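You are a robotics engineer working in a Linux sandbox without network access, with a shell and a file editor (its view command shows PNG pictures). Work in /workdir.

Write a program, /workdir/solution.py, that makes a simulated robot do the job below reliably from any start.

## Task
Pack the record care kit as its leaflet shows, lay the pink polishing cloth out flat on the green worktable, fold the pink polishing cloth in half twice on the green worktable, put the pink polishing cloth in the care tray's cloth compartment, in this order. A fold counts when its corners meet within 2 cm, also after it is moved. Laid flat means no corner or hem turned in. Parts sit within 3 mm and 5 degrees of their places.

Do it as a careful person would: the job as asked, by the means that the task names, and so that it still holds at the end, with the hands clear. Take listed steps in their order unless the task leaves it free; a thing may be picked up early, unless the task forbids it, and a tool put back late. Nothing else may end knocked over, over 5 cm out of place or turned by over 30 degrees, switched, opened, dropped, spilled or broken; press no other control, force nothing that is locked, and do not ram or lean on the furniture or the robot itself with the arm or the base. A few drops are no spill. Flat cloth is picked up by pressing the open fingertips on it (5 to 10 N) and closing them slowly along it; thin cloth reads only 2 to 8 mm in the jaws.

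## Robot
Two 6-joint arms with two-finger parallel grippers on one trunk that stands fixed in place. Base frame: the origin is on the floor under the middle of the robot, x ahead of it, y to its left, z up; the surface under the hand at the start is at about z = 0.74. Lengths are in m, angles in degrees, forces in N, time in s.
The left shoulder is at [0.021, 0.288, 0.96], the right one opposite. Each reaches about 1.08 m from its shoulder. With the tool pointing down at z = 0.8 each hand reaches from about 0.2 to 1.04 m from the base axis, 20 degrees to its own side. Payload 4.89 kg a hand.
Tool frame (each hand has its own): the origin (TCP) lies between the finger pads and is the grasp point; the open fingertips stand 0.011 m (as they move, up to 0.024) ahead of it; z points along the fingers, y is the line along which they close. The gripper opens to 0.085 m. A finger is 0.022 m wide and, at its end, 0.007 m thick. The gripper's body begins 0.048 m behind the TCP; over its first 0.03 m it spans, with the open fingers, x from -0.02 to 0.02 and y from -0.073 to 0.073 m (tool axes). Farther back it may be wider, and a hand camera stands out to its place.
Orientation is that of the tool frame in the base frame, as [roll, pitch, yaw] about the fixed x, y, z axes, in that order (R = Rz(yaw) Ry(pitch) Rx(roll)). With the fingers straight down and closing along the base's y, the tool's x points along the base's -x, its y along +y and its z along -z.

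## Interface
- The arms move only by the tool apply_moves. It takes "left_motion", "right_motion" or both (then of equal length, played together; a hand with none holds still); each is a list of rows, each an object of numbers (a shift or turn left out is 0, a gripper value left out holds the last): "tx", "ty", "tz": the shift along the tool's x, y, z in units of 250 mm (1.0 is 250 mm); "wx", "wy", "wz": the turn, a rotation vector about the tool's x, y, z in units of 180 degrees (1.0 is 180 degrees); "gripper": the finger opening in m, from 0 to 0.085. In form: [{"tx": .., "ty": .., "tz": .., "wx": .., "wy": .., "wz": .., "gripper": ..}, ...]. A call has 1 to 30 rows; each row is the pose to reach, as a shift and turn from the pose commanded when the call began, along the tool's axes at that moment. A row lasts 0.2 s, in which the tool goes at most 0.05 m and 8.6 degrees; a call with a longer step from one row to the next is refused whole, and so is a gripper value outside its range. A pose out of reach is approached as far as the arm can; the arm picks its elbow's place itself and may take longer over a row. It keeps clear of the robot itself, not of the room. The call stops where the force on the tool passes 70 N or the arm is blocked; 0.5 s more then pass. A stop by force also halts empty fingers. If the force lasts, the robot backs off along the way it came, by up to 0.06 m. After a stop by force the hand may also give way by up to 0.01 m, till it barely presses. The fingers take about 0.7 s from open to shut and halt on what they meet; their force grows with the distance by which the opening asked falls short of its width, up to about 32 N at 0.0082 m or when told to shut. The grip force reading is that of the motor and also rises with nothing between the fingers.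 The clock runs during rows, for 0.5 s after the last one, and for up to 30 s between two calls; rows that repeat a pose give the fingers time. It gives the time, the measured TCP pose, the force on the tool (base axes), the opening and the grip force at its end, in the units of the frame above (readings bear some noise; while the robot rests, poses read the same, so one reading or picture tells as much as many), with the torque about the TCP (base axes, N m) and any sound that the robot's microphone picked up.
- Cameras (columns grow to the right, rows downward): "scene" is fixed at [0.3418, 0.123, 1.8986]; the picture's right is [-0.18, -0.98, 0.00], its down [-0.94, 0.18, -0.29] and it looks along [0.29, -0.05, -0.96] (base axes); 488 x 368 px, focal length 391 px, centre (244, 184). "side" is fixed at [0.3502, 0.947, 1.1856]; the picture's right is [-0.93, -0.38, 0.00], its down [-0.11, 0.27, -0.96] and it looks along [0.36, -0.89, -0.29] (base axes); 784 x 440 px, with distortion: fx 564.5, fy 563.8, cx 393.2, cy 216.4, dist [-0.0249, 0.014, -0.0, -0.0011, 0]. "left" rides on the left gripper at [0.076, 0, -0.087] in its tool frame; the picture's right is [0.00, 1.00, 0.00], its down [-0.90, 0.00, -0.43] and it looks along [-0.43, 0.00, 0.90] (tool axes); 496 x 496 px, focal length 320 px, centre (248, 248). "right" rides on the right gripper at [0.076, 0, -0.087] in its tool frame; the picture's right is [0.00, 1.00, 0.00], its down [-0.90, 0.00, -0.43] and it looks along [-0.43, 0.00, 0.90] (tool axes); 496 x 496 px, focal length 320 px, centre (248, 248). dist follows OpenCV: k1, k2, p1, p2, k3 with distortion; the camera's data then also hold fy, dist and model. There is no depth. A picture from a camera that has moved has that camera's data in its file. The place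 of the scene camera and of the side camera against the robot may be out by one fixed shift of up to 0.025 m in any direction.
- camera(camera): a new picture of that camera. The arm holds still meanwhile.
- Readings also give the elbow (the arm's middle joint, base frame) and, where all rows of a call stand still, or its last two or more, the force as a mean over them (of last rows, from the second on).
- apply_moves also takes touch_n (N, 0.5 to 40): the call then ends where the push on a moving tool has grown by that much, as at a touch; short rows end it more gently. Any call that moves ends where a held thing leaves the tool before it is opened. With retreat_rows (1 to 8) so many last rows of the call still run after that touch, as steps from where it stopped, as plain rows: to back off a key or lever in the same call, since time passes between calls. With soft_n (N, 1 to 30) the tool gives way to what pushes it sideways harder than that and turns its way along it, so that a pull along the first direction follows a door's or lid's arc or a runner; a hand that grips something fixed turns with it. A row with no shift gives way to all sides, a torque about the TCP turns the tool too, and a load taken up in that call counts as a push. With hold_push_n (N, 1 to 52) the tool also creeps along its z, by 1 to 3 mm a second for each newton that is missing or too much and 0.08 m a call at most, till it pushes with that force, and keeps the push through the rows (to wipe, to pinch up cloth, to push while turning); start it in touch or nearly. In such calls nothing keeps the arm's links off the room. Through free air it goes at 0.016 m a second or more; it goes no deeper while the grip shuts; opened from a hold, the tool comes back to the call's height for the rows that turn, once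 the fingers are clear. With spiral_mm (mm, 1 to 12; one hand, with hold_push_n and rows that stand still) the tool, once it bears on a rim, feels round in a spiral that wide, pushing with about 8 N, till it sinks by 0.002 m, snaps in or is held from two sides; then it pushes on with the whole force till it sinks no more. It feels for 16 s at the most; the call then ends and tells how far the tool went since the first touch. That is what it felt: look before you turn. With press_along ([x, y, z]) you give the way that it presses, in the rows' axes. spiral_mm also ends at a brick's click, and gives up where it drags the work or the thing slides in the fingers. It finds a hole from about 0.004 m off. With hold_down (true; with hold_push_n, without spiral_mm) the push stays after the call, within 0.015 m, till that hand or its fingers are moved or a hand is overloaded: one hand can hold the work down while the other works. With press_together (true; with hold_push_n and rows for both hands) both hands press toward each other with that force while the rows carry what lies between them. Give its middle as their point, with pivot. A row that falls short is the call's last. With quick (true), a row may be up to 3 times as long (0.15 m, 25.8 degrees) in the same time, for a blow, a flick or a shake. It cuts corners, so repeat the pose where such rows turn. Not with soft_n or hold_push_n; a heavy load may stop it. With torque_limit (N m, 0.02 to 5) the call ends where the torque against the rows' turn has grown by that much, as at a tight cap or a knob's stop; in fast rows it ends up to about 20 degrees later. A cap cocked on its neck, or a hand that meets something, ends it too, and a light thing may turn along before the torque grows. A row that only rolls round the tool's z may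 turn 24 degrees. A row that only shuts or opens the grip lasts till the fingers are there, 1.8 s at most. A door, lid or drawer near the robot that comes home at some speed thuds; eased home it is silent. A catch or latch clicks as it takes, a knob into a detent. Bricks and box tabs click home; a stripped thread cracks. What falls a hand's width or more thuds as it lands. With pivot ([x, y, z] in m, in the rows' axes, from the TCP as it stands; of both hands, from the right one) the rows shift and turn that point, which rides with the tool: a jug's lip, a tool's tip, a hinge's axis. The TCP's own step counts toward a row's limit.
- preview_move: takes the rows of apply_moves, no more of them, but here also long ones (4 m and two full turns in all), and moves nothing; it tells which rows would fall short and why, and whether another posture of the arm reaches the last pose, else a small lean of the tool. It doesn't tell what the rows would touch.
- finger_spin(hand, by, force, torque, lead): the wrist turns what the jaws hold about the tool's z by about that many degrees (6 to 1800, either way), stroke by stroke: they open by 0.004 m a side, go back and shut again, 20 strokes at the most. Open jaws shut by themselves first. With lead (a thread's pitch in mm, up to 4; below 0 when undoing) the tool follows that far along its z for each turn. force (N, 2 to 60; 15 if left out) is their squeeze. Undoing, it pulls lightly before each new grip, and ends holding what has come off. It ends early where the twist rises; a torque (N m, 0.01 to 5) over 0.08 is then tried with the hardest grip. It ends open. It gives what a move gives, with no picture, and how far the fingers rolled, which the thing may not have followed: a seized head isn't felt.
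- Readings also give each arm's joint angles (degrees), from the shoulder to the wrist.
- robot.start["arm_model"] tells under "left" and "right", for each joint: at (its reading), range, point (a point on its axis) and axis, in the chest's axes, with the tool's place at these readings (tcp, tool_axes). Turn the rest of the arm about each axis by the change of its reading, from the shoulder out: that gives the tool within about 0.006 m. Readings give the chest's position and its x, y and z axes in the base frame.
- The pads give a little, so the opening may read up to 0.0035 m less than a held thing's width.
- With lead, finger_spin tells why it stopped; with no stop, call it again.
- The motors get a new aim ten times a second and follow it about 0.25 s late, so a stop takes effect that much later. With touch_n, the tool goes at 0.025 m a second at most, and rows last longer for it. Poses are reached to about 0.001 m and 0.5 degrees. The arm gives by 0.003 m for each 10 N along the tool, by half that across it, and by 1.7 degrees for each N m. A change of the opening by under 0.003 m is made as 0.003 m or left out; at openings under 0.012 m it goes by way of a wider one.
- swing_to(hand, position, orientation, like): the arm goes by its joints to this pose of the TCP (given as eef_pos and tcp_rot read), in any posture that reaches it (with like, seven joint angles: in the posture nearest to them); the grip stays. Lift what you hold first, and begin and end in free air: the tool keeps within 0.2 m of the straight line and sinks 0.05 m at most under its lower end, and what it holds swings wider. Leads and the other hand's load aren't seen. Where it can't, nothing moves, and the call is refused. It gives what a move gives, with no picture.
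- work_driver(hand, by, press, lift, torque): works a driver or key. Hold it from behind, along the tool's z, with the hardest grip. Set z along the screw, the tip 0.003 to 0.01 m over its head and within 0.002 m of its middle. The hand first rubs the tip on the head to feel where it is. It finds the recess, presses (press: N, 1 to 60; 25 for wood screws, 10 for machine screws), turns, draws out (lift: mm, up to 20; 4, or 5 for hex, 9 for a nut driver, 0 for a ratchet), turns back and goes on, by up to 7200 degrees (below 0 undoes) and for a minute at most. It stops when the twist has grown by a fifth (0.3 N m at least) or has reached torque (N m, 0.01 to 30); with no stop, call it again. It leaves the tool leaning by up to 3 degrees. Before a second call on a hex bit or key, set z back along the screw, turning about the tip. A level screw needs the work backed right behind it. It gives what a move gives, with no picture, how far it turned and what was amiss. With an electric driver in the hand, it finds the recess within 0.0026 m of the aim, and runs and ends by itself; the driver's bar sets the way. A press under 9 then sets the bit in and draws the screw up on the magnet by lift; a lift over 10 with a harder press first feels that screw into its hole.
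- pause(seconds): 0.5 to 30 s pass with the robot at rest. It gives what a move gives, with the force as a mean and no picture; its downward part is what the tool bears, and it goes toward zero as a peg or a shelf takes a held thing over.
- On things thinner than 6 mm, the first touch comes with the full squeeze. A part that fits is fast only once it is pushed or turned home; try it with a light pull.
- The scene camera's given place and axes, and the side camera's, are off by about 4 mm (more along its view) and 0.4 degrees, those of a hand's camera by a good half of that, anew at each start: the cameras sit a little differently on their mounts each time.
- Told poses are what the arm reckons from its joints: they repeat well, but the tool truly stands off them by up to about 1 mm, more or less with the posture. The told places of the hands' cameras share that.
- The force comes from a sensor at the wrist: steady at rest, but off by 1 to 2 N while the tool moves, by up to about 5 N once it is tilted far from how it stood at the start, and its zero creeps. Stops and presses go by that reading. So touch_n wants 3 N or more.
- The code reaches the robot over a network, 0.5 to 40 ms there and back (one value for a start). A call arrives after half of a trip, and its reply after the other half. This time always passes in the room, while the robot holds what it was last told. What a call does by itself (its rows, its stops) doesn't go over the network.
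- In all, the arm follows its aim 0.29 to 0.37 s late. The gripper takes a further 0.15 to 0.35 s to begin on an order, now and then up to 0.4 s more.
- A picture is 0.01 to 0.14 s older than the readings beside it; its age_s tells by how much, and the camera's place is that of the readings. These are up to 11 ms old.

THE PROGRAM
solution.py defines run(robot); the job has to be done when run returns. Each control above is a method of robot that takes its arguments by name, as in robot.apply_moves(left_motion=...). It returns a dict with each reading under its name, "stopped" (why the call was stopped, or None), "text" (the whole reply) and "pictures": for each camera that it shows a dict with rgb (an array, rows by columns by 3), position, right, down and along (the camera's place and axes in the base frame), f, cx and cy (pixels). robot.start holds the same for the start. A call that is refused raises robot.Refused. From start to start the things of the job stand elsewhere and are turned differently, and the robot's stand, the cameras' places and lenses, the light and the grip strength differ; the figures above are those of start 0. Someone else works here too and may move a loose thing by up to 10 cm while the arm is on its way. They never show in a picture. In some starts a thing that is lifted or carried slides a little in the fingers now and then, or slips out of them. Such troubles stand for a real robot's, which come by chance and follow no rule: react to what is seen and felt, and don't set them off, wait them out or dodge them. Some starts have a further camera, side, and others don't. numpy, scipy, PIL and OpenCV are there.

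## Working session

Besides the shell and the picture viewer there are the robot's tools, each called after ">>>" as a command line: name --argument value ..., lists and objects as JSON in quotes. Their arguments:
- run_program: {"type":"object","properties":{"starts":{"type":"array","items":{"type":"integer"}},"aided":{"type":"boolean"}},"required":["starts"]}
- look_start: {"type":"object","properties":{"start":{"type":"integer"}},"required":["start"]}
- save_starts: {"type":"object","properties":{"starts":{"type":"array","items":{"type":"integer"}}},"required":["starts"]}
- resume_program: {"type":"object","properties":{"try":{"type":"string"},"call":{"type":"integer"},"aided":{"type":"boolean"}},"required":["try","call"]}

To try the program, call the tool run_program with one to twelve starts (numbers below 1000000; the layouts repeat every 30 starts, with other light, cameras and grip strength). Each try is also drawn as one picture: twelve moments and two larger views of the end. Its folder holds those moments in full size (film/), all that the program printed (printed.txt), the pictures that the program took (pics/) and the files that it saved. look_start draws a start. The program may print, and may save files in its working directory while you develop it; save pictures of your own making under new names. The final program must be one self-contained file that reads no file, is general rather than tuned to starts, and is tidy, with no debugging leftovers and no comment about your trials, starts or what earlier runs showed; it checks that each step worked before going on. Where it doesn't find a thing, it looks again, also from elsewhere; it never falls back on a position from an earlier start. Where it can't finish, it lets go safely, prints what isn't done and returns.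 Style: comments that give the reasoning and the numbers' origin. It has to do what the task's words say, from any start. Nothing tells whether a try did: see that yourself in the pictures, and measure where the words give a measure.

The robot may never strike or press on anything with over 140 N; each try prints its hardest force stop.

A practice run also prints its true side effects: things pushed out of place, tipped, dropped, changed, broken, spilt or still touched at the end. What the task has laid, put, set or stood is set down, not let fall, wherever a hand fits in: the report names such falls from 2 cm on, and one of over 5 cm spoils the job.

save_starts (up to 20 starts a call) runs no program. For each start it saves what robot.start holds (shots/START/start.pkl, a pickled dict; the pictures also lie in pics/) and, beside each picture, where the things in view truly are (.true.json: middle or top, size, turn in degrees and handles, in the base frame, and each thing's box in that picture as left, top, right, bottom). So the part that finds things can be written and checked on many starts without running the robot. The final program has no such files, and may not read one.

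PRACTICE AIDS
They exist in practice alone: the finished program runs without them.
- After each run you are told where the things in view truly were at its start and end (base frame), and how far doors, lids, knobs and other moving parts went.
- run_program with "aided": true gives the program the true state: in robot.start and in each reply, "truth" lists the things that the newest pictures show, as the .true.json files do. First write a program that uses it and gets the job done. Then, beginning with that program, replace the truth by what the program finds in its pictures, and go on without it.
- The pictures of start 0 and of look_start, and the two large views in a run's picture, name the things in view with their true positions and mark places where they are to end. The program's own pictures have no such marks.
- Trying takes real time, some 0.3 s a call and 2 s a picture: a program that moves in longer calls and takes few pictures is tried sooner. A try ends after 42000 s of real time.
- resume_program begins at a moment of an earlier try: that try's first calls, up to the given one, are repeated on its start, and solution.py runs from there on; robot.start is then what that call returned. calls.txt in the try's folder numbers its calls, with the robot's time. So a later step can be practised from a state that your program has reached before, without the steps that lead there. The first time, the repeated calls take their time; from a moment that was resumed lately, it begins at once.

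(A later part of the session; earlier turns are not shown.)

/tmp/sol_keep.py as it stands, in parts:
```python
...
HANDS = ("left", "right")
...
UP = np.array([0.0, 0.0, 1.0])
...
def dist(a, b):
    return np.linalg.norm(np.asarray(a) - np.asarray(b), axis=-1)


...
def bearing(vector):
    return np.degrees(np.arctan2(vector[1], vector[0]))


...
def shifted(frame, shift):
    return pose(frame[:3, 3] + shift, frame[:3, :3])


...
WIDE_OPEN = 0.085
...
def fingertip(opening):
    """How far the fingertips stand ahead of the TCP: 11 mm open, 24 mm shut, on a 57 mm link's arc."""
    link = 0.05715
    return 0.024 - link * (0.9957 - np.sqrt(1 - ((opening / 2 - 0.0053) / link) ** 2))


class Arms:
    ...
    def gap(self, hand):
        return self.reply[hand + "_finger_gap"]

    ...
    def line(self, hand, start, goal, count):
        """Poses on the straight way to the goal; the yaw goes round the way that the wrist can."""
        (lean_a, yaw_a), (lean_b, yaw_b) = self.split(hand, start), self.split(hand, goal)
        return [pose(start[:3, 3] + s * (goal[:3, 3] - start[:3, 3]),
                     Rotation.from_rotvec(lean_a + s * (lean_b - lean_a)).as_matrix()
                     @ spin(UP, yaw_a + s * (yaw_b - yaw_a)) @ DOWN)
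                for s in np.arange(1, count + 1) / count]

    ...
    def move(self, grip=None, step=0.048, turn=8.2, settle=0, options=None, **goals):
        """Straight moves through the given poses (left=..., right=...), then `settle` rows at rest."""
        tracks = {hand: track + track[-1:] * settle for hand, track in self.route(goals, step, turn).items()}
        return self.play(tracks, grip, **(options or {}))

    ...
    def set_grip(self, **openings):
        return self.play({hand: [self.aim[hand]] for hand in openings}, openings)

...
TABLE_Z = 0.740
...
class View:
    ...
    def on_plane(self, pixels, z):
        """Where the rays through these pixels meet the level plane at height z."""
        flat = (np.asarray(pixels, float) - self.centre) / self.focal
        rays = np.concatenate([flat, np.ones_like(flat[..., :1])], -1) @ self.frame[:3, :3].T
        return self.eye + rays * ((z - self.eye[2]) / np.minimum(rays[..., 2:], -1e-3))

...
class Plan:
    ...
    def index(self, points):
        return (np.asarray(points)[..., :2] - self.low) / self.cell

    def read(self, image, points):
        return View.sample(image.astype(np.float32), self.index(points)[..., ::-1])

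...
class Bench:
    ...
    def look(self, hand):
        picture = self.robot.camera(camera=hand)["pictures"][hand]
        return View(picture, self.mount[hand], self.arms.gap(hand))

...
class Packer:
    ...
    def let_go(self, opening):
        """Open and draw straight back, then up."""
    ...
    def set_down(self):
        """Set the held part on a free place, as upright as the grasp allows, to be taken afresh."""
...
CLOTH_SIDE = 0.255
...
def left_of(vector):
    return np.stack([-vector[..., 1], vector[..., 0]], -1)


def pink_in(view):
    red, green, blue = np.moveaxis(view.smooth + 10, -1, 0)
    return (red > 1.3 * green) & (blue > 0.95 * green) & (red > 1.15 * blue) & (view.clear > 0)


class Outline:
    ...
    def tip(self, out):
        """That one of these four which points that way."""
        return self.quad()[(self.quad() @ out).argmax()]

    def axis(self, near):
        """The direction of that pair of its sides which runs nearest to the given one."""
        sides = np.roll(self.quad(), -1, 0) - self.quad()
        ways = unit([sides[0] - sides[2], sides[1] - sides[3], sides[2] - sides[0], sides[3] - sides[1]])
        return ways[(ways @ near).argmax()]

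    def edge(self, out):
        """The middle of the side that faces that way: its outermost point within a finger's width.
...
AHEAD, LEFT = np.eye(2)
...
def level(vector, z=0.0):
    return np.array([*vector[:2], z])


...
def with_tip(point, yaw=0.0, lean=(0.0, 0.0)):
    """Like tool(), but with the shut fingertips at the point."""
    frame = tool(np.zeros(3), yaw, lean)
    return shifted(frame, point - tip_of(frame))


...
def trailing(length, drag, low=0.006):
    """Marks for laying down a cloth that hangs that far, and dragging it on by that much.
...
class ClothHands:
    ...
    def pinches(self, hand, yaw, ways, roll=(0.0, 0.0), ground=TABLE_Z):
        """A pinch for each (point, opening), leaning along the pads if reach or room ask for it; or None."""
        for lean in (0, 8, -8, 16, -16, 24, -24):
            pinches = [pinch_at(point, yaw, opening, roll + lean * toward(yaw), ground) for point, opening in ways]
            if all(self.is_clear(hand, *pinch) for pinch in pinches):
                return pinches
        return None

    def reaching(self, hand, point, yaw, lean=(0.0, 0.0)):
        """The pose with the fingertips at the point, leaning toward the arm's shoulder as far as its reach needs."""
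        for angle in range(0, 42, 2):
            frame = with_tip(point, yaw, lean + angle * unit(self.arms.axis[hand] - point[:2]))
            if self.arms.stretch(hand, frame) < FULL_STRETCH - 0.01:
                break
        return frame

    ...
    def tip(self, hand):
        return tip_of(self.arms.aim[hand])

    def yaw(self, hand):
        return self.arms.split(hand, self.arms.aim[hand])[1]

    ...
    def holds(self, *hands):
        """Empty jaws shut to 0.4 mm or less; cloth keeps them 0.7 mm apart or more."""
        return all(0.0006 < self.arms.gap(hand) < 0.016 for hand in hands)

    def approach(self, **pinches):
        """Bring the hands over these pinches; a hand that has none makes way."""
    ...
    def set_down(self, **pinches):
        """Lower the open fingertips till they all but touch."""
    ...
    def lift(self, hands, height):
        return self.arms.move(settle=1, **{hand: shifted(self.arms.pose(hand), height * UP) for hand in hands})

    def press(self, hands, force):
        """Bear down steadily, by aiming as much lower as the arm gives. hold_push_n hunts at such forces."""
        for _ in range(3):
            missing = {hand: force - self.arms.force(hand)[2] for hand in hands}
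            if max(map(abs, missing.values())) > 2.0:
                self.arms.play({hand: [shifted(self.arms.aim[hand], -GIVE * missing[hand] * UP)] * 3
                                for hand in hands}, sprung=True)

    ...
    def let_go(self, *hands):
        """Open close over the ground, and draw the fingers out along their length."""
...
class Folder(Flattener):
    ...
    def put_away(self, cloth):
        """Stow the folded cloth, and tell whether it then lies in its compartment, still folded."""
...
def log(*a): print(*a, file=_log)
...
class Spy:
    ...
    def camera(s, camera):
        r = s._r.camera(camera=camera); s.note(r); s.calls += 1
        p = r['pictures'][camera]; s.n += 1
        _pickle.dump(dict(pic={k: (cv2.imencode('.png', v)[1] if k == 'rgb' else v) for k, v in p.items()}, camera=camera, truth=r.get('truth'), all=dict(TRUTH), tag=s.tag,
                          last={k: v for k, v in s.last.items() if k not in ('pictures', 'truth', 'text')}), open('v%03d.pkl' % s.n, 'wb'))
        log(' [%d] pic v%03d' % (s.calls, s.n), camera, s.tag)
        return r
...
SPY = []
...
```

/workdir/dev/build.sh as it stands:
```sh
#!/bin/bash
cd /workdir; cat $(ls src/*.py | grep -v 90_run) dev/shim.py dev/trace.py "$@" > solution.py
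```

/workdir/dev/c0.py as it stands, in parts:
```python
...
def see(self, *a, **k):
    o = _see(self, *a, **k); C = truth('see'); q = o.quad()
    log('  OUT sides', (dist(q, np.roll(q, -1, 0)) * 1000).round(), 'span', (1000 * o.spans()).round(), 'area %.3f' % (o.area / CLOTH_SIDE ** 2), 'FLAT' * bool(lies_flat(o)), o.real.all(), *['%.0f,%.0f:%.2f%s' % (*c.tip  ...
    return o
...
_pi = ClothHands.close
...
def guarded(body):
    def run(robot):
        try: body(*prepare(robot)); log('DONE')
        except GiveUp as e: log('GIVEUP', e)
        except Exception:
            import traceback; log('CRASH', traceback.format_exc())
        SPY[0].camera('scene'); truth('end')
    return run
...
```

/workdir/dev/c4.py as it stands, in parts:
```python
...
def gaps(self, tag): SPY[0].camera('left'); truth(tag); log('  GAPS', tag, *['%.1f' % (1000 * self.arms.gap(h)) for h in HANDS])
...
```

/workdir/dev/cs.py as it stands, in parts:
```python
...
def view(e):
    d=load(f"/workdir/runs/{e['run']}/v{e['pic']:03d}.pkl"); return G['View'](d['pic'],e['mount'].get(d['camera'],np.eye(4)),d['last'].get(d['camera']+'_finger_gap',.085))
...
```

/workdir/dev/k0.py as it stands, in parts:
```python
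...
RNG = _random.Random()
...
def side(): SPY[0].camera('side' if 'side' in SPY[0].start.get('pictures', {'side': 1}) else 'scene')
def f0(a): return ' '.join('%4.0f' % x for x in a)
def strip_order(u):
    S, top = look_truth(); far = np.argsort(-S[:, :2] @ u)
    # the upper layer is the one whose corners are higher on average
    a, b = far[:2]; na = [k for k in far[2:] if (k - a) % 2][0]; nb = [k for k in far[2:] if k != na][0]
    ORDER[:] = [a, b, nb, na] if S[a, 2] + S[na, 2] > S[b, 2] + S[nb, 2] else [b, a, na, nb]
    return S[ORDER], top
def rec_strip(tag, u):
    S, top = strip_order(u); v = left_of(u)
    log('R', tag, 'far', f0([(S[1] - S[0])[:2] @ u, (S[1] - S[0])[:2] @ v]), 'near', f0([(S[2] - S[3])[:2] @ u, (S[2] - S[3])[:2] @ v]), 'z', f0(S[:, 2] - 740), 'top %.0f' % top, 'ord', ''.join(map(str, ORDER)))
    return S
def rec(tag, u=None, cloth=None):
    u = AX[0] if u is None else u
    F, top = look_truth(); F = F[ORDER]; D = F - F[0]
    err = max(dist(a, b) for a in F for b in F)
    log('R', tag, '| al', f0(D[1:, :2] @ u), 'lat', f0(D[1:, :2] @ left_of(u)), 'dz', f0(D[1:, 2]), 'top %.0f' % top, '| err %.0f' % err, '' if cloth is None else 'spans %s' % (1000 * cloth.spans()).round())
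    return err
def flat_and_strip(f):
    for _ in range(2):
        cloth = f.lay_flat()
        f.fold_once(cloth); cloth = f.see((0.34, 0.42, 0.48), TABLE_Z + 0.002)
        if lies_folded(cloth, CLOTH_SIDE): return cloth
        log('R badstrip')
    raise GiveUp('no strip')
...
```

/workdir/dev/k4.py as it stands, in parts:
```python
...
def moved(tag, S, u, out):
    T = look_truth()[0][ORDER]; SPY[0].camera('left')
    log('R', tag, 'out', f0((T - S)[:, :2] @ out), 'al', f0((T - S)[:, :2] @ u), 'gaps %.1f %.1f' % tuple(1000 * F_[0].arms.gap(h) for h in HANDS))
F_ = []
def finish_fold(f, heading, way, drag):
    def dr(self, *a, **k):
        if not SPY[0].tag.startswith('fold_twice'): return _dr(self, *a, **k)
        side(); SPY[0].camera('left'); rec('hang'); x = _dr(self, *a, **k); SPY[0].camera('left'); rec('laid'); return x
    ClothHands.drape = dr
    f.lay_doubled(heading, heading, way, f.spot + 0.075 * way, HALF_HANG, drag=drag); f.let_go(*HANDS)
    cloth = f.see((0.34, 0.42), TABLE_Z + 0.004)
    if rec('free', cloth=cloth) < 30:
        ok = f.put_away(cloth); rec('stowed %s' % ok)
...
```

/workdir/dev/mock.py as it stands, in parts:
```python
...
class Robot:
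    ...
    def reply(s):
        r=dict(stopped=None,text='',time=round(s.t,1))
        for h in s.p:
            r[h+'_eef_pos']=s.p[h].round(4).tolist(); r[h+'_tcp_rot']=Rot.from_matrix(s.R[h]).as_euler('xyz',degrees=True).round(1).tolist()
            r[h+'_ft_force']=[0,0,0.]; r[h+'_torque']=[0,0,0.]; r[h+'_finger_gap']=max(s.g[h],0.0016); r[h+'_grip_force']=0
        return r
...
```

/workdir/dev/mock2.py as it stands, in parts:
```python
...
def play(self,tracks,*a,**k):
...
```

View /tmp/m.png

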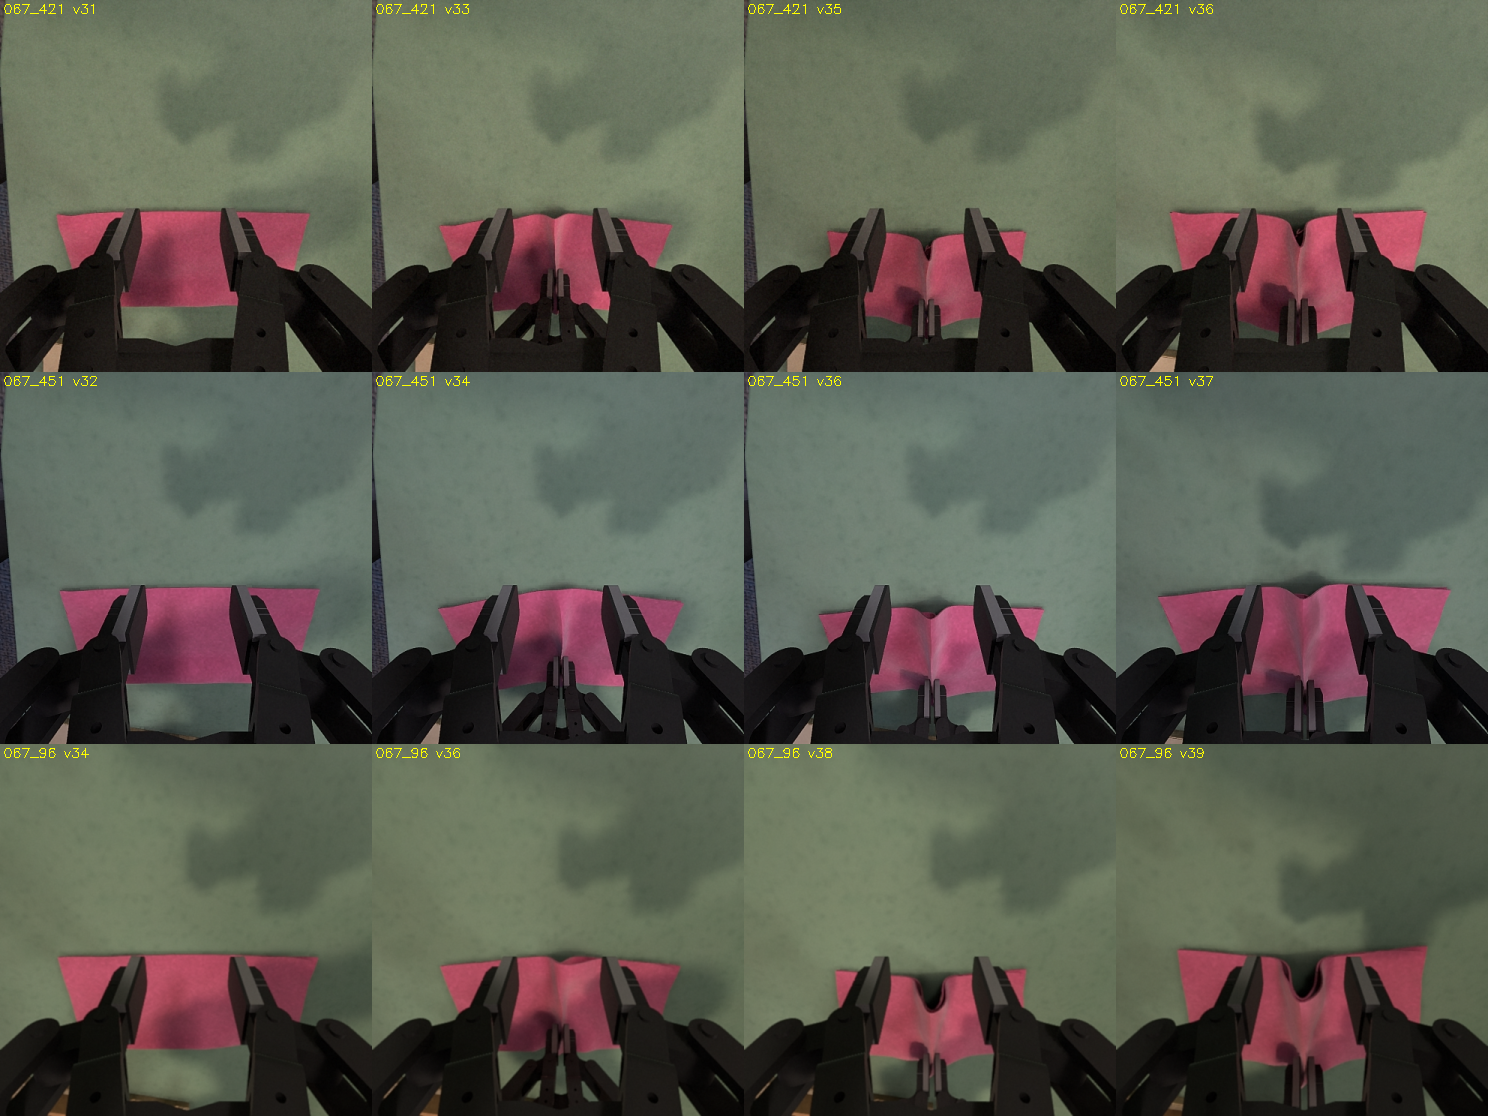

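```bash
cd /workdir; sed -n '/^class View/,/^class Plan/p' src/20_view.py; sed -n '1,/def corners/p' src/60_outline.py; sed -n '/^def fingertip/,/^$/p' src/10_arms.py; sed -n '/^def hand_blocks/,/^$/p' src/*.py
```

```text
class View:
    """A picture with its camera. `mount` corrects the told place of a hand camera."""

    def __init__(self, picture, mount=np.eye(4), opening=None):
        self.rgb = picture["rgb"].astype(np.float32)
        self.told = pose(picture["position"], np.column_stack([picture[k] for k in ("right", "down", "along")]))
        self.told[:3, :3] = Rotation.from_matrix(self.told[:3, :3]).as_matrix()
        self.frame = self.told @ mount
        self.focal = picture["f"]
        self.centre = np.array([picture["cx"], picture["cy"]]) - 0.5
        self.clear = np.ones(self.rgb.shape[:2], np.float32)
        if opening is not None:
            for block in hand_blocks(opening)[:-1]:
                self.hide(apply(self.told @ inverse(CAMERA_IN_TOOL), block), margin=9)
        self.smooth = cv2.GaussianBlur(self.rgb, (0, 0), 1.0)
        self.light = cv2.GaussianBlur((self.rgb / 255) ** GAMMA, (0, 0), 0.8)
        self.code = ((self.smooth.astype(np.int32) >> 2) @ [4096, 64, 1]).astype(np.int32)

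    def odds(self, name):
        return ODDS[self.code, COLOUR_NAMES.index(name)]

    def odds_at(self, pixels, colours):
        """The odds of these colours (by index) at these pixels; zero where the view is blocked."""
        column, row = np.moveaxis(np.clip(np.rint(pixels).astype(int), 0, len(self.code) - 1), -1, 0)
        return ODDS[self.code[row, column], colours] * self.sees(pixels)

    def grain(self):
        """Edge directions as doubled-angle vectors, of length 1 on a clear edge: sharp, and spread out."""
        across, down = (cv2.Sobel(self.smooth, -1, *order) / 8 for order in ((1, 0), (0, 1)))
        field = np.dstack([(across ** 2 - down ** 2).mean(2), (2 * across * down).mean(2)])
        strength = np.linalg.norm(field, axis=2, keepdims=True)
        field /= strength + 0.5 * cv2.GaussianBlur(strength, (0, 0), 3.0)[..., None] + 3.0 ** 2
        return field, cv2.GaussianBlur(field, (0, 0), 1.5)

    @property
    def eye(self):
        return self.frame[:3, 3]

    def project(self, points, frame=None):
        frame = self.frame if frame is None else frame
        local = (np.asarray(points) - frame[:3, 3]) @ frame[:3, :3]
        return local[..., :2] / np.maximum(local[..., 2:], 1e-3) * self.focal + self.centre

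    def on_plane(self, pixels, z):
        """Where the rays through these pixels meet the level plane at height z."""
        flat = (np.asarray(pixels, float) - self.centre) / self.focal
        rays = np.concatenate([flat, np.ones_like(flat[..., :1])], -1) @ self.frame[:3, :3].T
        return self.eye + rays * ((z - self.eye[2]) / np.minimum(rays[..., 2:], -1e-3))

    def hide(self, points, margin=3):
        """Mark the outline of something convex as blocking the view."""
        hull = cv2.convexHull(np.clip(self.project(points), -5000, 5000).astype(np.int32))
        cv2.fillConvexPoly(self.clear, hull, 0.0)
        cv2.polylines(self.clear, [hull], True, 0.0, 2 * margin)

    @staticmethod
    def sample(image, pixels):
        """Bilinear values of an image at an array of pixels; zero outside it."""
        flat = np.asarray(pixels, np.float32).reshape(-1, 2)
        padded = np.resize(flat, (len(flat) // 1024 + 1, 1024, 2)) if len(flat) else np.zeros((1, 1, 2), np.float32)
        values = cv2.remap(image, padded, None, cv2.INTER_LINEAR)
        return values.reshape(-1, *image.shape[2:])[:len(flat)].reshape(np.shape(pixels)[:-1] + image.shape[2:])

    def sees(self, pixels):
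        return self.sample(self.clear, pixels) > 0.99

    def normals(self, points, tangents):
        """Pixels of points on edges, and the edges' normals in the picture."""
        pixels = self.project(points)
        along = unit(self.project(points + 1e-4 * tangents) - pixels)
        return pixels, along[:, ::-1] * [1, -1]

    def find_edges(self, pixels, normals, reach, strength):
        """Search along each normal for the nearest strong step.

        strength turns the colour steps (point, offset, rgb) into numbers. Returns the pixels found
        and a weight for each, from 0 (nothing there) to 1.
        """
        offsets = np.arange(-reach - 1, reach + 1.01, 0.5)
        line = pixels[:, None] + normals[:, None] * offsets[:, None]
        # The lens blurs light, not grey levels, so steps are found in linear light and then scaled back.
        light = self.sample(self.light, line)
        steps = strength((light[:, 2:] - light[:, :-2]) * 255 / GAMMA
                         / (light.mean(1, keepdims=True) + 0.005) ** (1 - 1 / GAMMA))
        offsets = offsets[2:-2]
        before, middle, after = steps[:, :-2], steps[:, 1:-1], steps[:, 2:]
        peaks = np.where((middle >= before) & (middle > after), np.maximum(middle, 0), 0)
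        best = np.argmax(np.sqrt(peaks) * np.exp(-0.5 * (offsets / (0.8 * reach)) ** 2), axis=1)
        a, b, c, height = (values[np.arange(len(best)), best] for values in (before, middle, after, peaks))
        found = offsets[best] + 0.25 * (a - c) / np.minimum(a - 2 * b + c, -1e-6) * (height > 0)
        weight = height ** 2 / (height ** 2 + 5.0 ** 2)     # grain makes steps of 1 or 2 grey levels
        return pixels + normals * found[:, None], weight * self.sees(line[:, 0]) * self.sees(line[:, -1])


def robust_step(residuals, size, weights, scale, stiffness=0.0):
    """The change of `size` numbers that best cancels residuals(change); those beyond `scale` count little."""
    base = residuals(np.zeros(size))
    slope = np.column_stack([(residuals(1e-5 * axis) - base) / 1e-5 for axis in np.eye(size)])
    change = np.zeros(size)
    for _ in range(4):
        trust = weights / (1 + ((base + slope @ change) / scale) ** 2)
        change = -np.linalg.solve(slope.T @ (slope * trust[:, None]) + np.eye(size) * (stiffness + 1e-3),
                                  slope.T @ (trust * base))
    return change


class Plan:
# ------------------------------------------------------------------------------------------------
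# Seeing the cloth
# ------------------------------------------------------------------------------------------------

CLOTH_SIDE = 0.255

# A pointed place of the outline: where its flanks meet, its bisector (pointing off the cloth), its angle,
# the chance that it is one of the cloth's four own corners, and how far round the outline it lies.
Corner = collections.namedtuple("Corner", "tip out angle chance run")


def left_of(vector):
    return np.stack([-vector[..., 1], vector[..., 0]], -1)


def pink_in(view):
    red, green, blue = np.moveaxis(view.smooth + 10, -1, 0)
    return (red > 1.3 * green) & (blue > 0.95 * green) & (red > 1.15 * blue) & (view.clear > 0)


class Outline:
    """The outline of the pink cloth in a view, as points 1 mm apart, anticlockwise on a level plane.

    The cloth is plain, and neither hems nor layers show on it, so all is read from this outline.
    """

    def __init__(self, view, pixels, z):
        self.view, self.z = view, z
        points = view.on_plane(pixels, z)[:, :2]
        self.area = cv2.contourArea(points.astype(np.float32), oriented=True)
        order = slice(None, None, 1 if self.area > 0 else -1)
        points, self.area = points[order], abs(self.area)
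        real = view.sample(cv2.erode(view.clear, np.ones((7, 7)), borderValue=0), pixels[order]) > 0.99
        points = ndimage.gaussian_filter1d(points, 1.0, axis=0, mode="wrap")
        run = np.concatenate([[0], np.cumsum(dist(points[1:], points[:-1]))])
        marks = np.arange(0, run[-1], 0.001)
        self.points = np.column_stack([np.interp(marks, run, values) for values in points.T])
        self.real = np.interp(marks, run, real) > 0.99      # false along the fingers and the picture's border
        self.middle = (self.points.min(0) + self.points.max(0)) / 2

    @classmethod
    def find(cls, view, z=TABLE_Z + 0.002):
        """The largest pink patch in the view, or None. The kit's red and purple parts are far smaller."""
        pink = ndimage.binary_opening(ndimage.binary_fill_holes(pink_in(view)), iterations=1)
        borders, _ = cv2.findContours(pink.astype(np.uint8), cv2.RETR_EXTERNAL, cv2.CHAIN_APPROX_NONE)
        outlines = [cls(view, border[:, 0].astype(float), z) for border in borders if len(border) > 100]
        return max((outline for outline in outlines if outline.area > 0.003), key=lambda o: o.area, default=None)

    def flank(self, index, way):
        """The 30 mm that leave that point: their middle, their direction, and two signs of a fold there.

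        A hem lies flat. A fold is round, so its rim has another sheen than the rest and shades the table.
        """
        points = self.points.take(index + way * np.arange(5, 30), 0, mode="wrap")
        middle = points.mean(0)
        direction = np.linalg.svd(points - middle, full_matrices=False)[2][0]
        direction *= np.sign(direction @ (points[-1] - points[0]))

        def colour(first, last):
            strip = points[3:, None] + way * left_of(direction) * np.arange(first, last + 1)[:, None] / 1000
            pixels = self.view.project(np.insert(strip, 2, self.z, axis=2))
            return np.log(self.view.sample(self.view.smooth, pixels) + 10).mean(1)

        sheen = abs(np.median((colour(3, 5) - colour(10, 16)) @ [1, -1, 0]))
        return middle, direction, sheen, np.median((colour(-22, -14) - colour(-6, -3)).mean(1))

    def corners(self):
def fingertip(opening):
    """How far the fingertips stand ahead of the TCP: 11 mm open, 24 mm shut, on a 57 mm link's arc."""
    link = 0.05715
    return 0.024 - link * (0.9957 - np.sqrt(1 - ((opening / 2 - 0.0053) / link) ** 2))

def hand_blocks(opening):
    """The gripper as convex blocks in its tool frame, each given by its eight corners.
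```

```bash
cd /workdir; python - <<'E'
s=open('dev/k4.py').read()
head=s[:s.index('def finish_fold')]
open('dev/k5.py','w').write(head+'''
def hem_side(view, origin, u, out):
    pink = ndimage.binary_opening(pink_in(view), iterations=1)
    P = view.on_plane(np.argwhere(pink)[:, ::-1], TABLE_Z + 0.003)[:, :2] - origin
    a, b = P[np.hypot(*P.T) < 0.17] @ u, P[np.hypot(*P.T) < 0.17] @ out
    hem = np.mean([b[abs(a - at) < 0.008].max() for at in (-0.045, 0.045)])
    near, far = (a[np.argmax(b + sign * a)] for sign in (-1, 1))
    return np.array([hem, (far + near) / 2, (far - near) / 2])
def arch(f, cloth):
    out = cloth.axis(LEFT); u = AX[0] = -left_of(out); heading, way = bearing(out), left_of(out); F_[:] = [f]; arms = f.arms
    S = strip_order(u)[0]
    v = RNG.choice([0.010, 0.022]); lean = RNG.choice([12, 24]); s = RNG.choice([0.052, 0.066]); depth = RNG.choice([0.002, 0.009]); drag = RNG.choice([0.04, 0.09]); up = 0.024
    log('R arch v%.0f s%.0f depth%.0f drag%.0f' % tuple(1000 * np.array([v, s, depth, drag])), 'lean', lean)
    top = cloth.edge(-out) + v * out; hem = cloth.edge(out) - depth * out
    first = f.pinches('right', heading, [(top, 0.046)], -4 * out)[0]
    wait = f.pinches('left', heading - 180, [(hem + 0.012 * out, WIDE_OPEN)])[0]
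    f.approach(left=wait, right=first)
    before = hem_side(f.bench.look('left'), hem, u, out)
    f.set_down(right=first); _pi(f, ['right'], firmly=True)
    arms.move(step=0.008, turn=5, settle=1, right=with_tip(level(top, TABLE_Z + up), f.yaw('right'), -lean * out))
    after = hem_side(f.bench.look('left'), hem, u, out); moved('raised', S, u, out); side()
    shift, along, pre = (after - before) * [1, 1, -1]
    opening = np.clip(2 * (s - pre - 0.0035), 0.046, WIDE_OPEN); s = opening / 2 + pre + 0.0035
    log('R seen', f0(1000 * before), '|', f0(1000 * after), 'open %.0f s %.0f' % (1000 * opening, 1000 * s))
    left = f.pinches('left', heading - 180, [(hem + shift * out + along * u, opening)])[0]
    arms.move(left=shifted(left.frame, 0.07 * UP), grip={'left': opening})
    log('R down', f.set_down(left=left)); SPY[0].camera('left'); f.press(['left'], 10)
    apart, higher = dist(top, hem) - 0.002, s - 0.018
    base = hem + shift * out + along * u
    goal = with_tip(level(base - apart * out, TABLE_Z + 0.004 + higher), f.yaw('right'), -7 * out)
    count = 6; gaps = np.linspace(arms.gap('left'), 0, count + 1)
    steps = [None] + list(gaps[1:] * (gaps[1:] > 0.012)) + [None] * 3
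    lefts = [shifted(arms.aim['left'], 0.6 * (fingertip(gap) - fingertip(gaps[0])) * UP) for gap in np.pad(np.maximum(gaps, 0.006), (1, 2), 'edge')]
    rights = [arms.aim['right']] * 2 + arms.line('right', arms.aim['right'], goal, count) + [goal] * 2
    arms.play({'left': lefts, 'right': rights}, {'left': steps}, sprung=True)
    log('R closed', arms.reply['stopped'], '%.1f' % (1000 * arms.gap('left')))
    if arms.reply['stopped']: arms.move(right=goal, grip={'left': 0.0}, settle=3)
    f.lift(HANDS, 0.010); moved('clamped', S, u, out); side()
    if not f.holds(*HANDS): f.let_go(*HANDS); return
    hang = CLOTH_SIDE / 2 - s; yaws = {h: f.yaw(h) for h in HANDS}; lead = 33
    def both(point, phi):
        plate = np.cos(np.radians(phi)) * UP + np.sin(np.radians(phi)) * level(way)
        return {'left': f.reaching('left', point, yaws['left'], phi * way), 'right': f.reaching('right', point - level(apart * out) + higher * plate, yaws['right'], phi * way - 7 * out)}
    def go(poses, **k): return arms.move(**k, **{h: [p[h] for p in poses] for h in HANDS})
    end = f.spot + (0.075 - higher) * way + apart / 2 * out; start = end - (hang + drag) * way; here = f.tip('left')[:2]
    go([both(level(here, TABLE_Z + hang + 0.015), 0)], step=0.025, settle=1); SPY[0].camera('left'); side(); rec('plumb')
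    go([both(level(start, TABLE_Z + hang + 0.02), lead)], step=0.03, settle=1); SPY[0].camera('left'); side(); rec('hang')
    go([both(level(start + run * way, TABLE_Z + z), lead) for z, run in trailing(hang, drag, 0.008)[::2]] + [both(level(end, TABLE_Z + 0.008), lead)], step=0.03, settle=1); SPY[0].camera('left'); side(); rec('laid')
    arms.set_grip(left=0.022); arms.move(step=0.02, left=[shifted(arms.aim['left'], level(0.035 * out, 0.004)), shifted(arms.aim['left'], level(0.07 * out, 0.04))]); SPY[0].camera('left'); rec('left off')
    arms.move(step=0.015, right=[f.reaching('right', level(end - apart * out + (higher * np.sin(np.radians(a)) + x) * way, TABLE_Z + 0.006 + higher * np.cos(np.radians(a))), yaws['right'], lead * way - 7 * out) for a, x in ((60, 0.002), (90, 0.006))])
    f.place = end - 0.06 * out
    f.let_go('right')
    cloth = f.see((0.34, 0.42), TABLE_Z + 0.004)
    if rec('free', cloth=cloth) < 30:
        ok = f.put_away(cloth); rec('stowed %s' % ok)
def body(r, f):
    cloth = flat_and_strip(f); SPY[0].tag = 'fold_twice'
    u = -left_of(cloth.axis(LEFT)); rec_strip('strip', u)
    arch(f, cloth)
run = guarded(body)
''')
E
dev/build.sh dev/c0.py dev/k0.py dev/k5.py; for k in 1 4; do python dev/mock2.py $k; grep -E '^(R |HD|CRASH|GIVEUP|DONE|Trace|  File|[A-Za-z]*Error)' /tmp/mock/log.txt | cut -c1-60 | tr '\n' ';' | cut -c1-2500; echo; done
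```

```text
1 sim time 184 max stretch 0.944
min stretch 0.28 least hand distance 0.011
R strip far   15 -208 near   95    5 z   20    1    1    1 t;R arch v10 s52 depth9 drag40 lean 12;HD 0.167;HD 0.021;HD 0.02;HD 0.024;HD 0.022;HD 0.021;HD 0.022;HD 0.022;HD 0.021;HD 0.034;R raised out    0    0    0    0 al    0    0    0    0 gaps;R seen    9    0  127 |    9    0  127 open 85 s 46;HD 0.038;HD 0.033;HD 0.029;R down True;HD 0.029;HD 0.03;HD 0.03;HD 0.012;R closed None 1.6;HD 0.012;R clamped out    0    0    0    0 al    0    0    0    0 gap;HD 0.011;R plumb | al   15  -38 -133 lat -208  -95 -100 dz  -19  -19 ;HD 0.014;R hang | al   15  -38 -133 lat -208  -95 -100 dz  -19  -19  ;HD 0.014;R laid | al   15  -38 -133 lat -208  -95 -100 dz  -19  -19  ;HD 0.014;HD 0.028;R left off | al   15  -38 -133 lat -208  -95 -100 dz  -19  -;HD 0.081;HD 0.081;HD 0.082;HD 0.086;HD 0.14;HD 0.329;HD 0.305;R free | al   15  -38 -133 lat -208  -95 -100 dz  -19  -19  ;DONE;

4 sim time 183 max stretch 0.975
min stretch 0.24 least hand distance 0.011
R strip far   64 -232 near   87   14 z   13    1    1    1 t;R arch v10 s52 depth9 drag40 lean 24;HD 0.153;HD 0.021;HD 0.02;HD 0.024;HD 0.022;HD 0.021;HD 0.022;HD 0.022;HD 0.021;HD 0.042;R raised out    0    0    0    0 al    0    0    0    0 gaps;R seen    9    0  127 |    9    0  127 open 85 s 46;HD 0.074;HD 0.071;HD 0.067;R down True;HD 0.065;HD 0.063;HD 0.062;HD 0.012;R closed None 1.6;HD 0.012;R clamped out    0    0    0    0 al    0    0    0    0 gap;HD 0.011;R plumb | al   64  -21 -108 lat -232 -101 -115 dz  -12  -12 ;HD 0.014;R hang | al   64  -21 -108 lat -232 -101 -115 dz  -12  -12  ;HD 0.014;R laid | al   64  -21 -108 lat -232 -101 -115 dz  -12  -12  ;HD 0.014;HD 0.028;R left off | al   64  -21 -108 lat -232 -101 -115 dz  -12  -;HD 0.081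;HD 0.081;HD 0.084;HD 0.086;HD 0.121;HD 0.237;HD 0.225;R free | al   64  -21 -108 lat -232 -101 -115 dz  -12  -12  ;DONE;
```

```bash
cd /workdir; python - <<'E'
s=open('dev/k5.py').read()
s=s.replace("up = 0.024\n","up = 0.024; splay = 8 if v < 0.015 else 12\n").replace("[(top, 0.046)], -4 * out)","[(top, 0.046)], (4 - splay) * out)").replace("- 7 * out","- splay * out").replace("-7 * out","-splay * out").replace("f.yaw('right'), -lean * out)","f.yaw('right'), (4 - splay - lean) * out)").replace("lean = RNG.choice([12, 24])","lean = RNG.choice([10, 20])")
open('dev/k5.py','w').write(s)
E
dev/build.sh dev/c0.py dev/k0.py dev/k5.py; for k in 1 4 6; do python dev/mock2.py $k; grep -E '^(R arch|CRASH|GIVEUP|DONE|Trace|  File|[A-Za-z]*Error)' /tmp/mock/log.txt | cut -c1-60 | tr '\n' ';' | cut -c1-2500; echo; done
```

```text
1 sim time 184 max stretch 0.946
min stretch 0.27 least hand distance 0.021
R arch v10 s66 depth2 drag90 lean 10;DONE;

4 sim time 184 max stretch 0.975
min stretch 0.24 least hand distance 0.019
R arch v22 s52 depth2 drag90 lean 20;DONE;

6 sim time 184 max stretch 0.932
min stretch 0.27 least hand distance 0.014
R arch v22 s66 depth9 drag90 lean 10;DONE;
```

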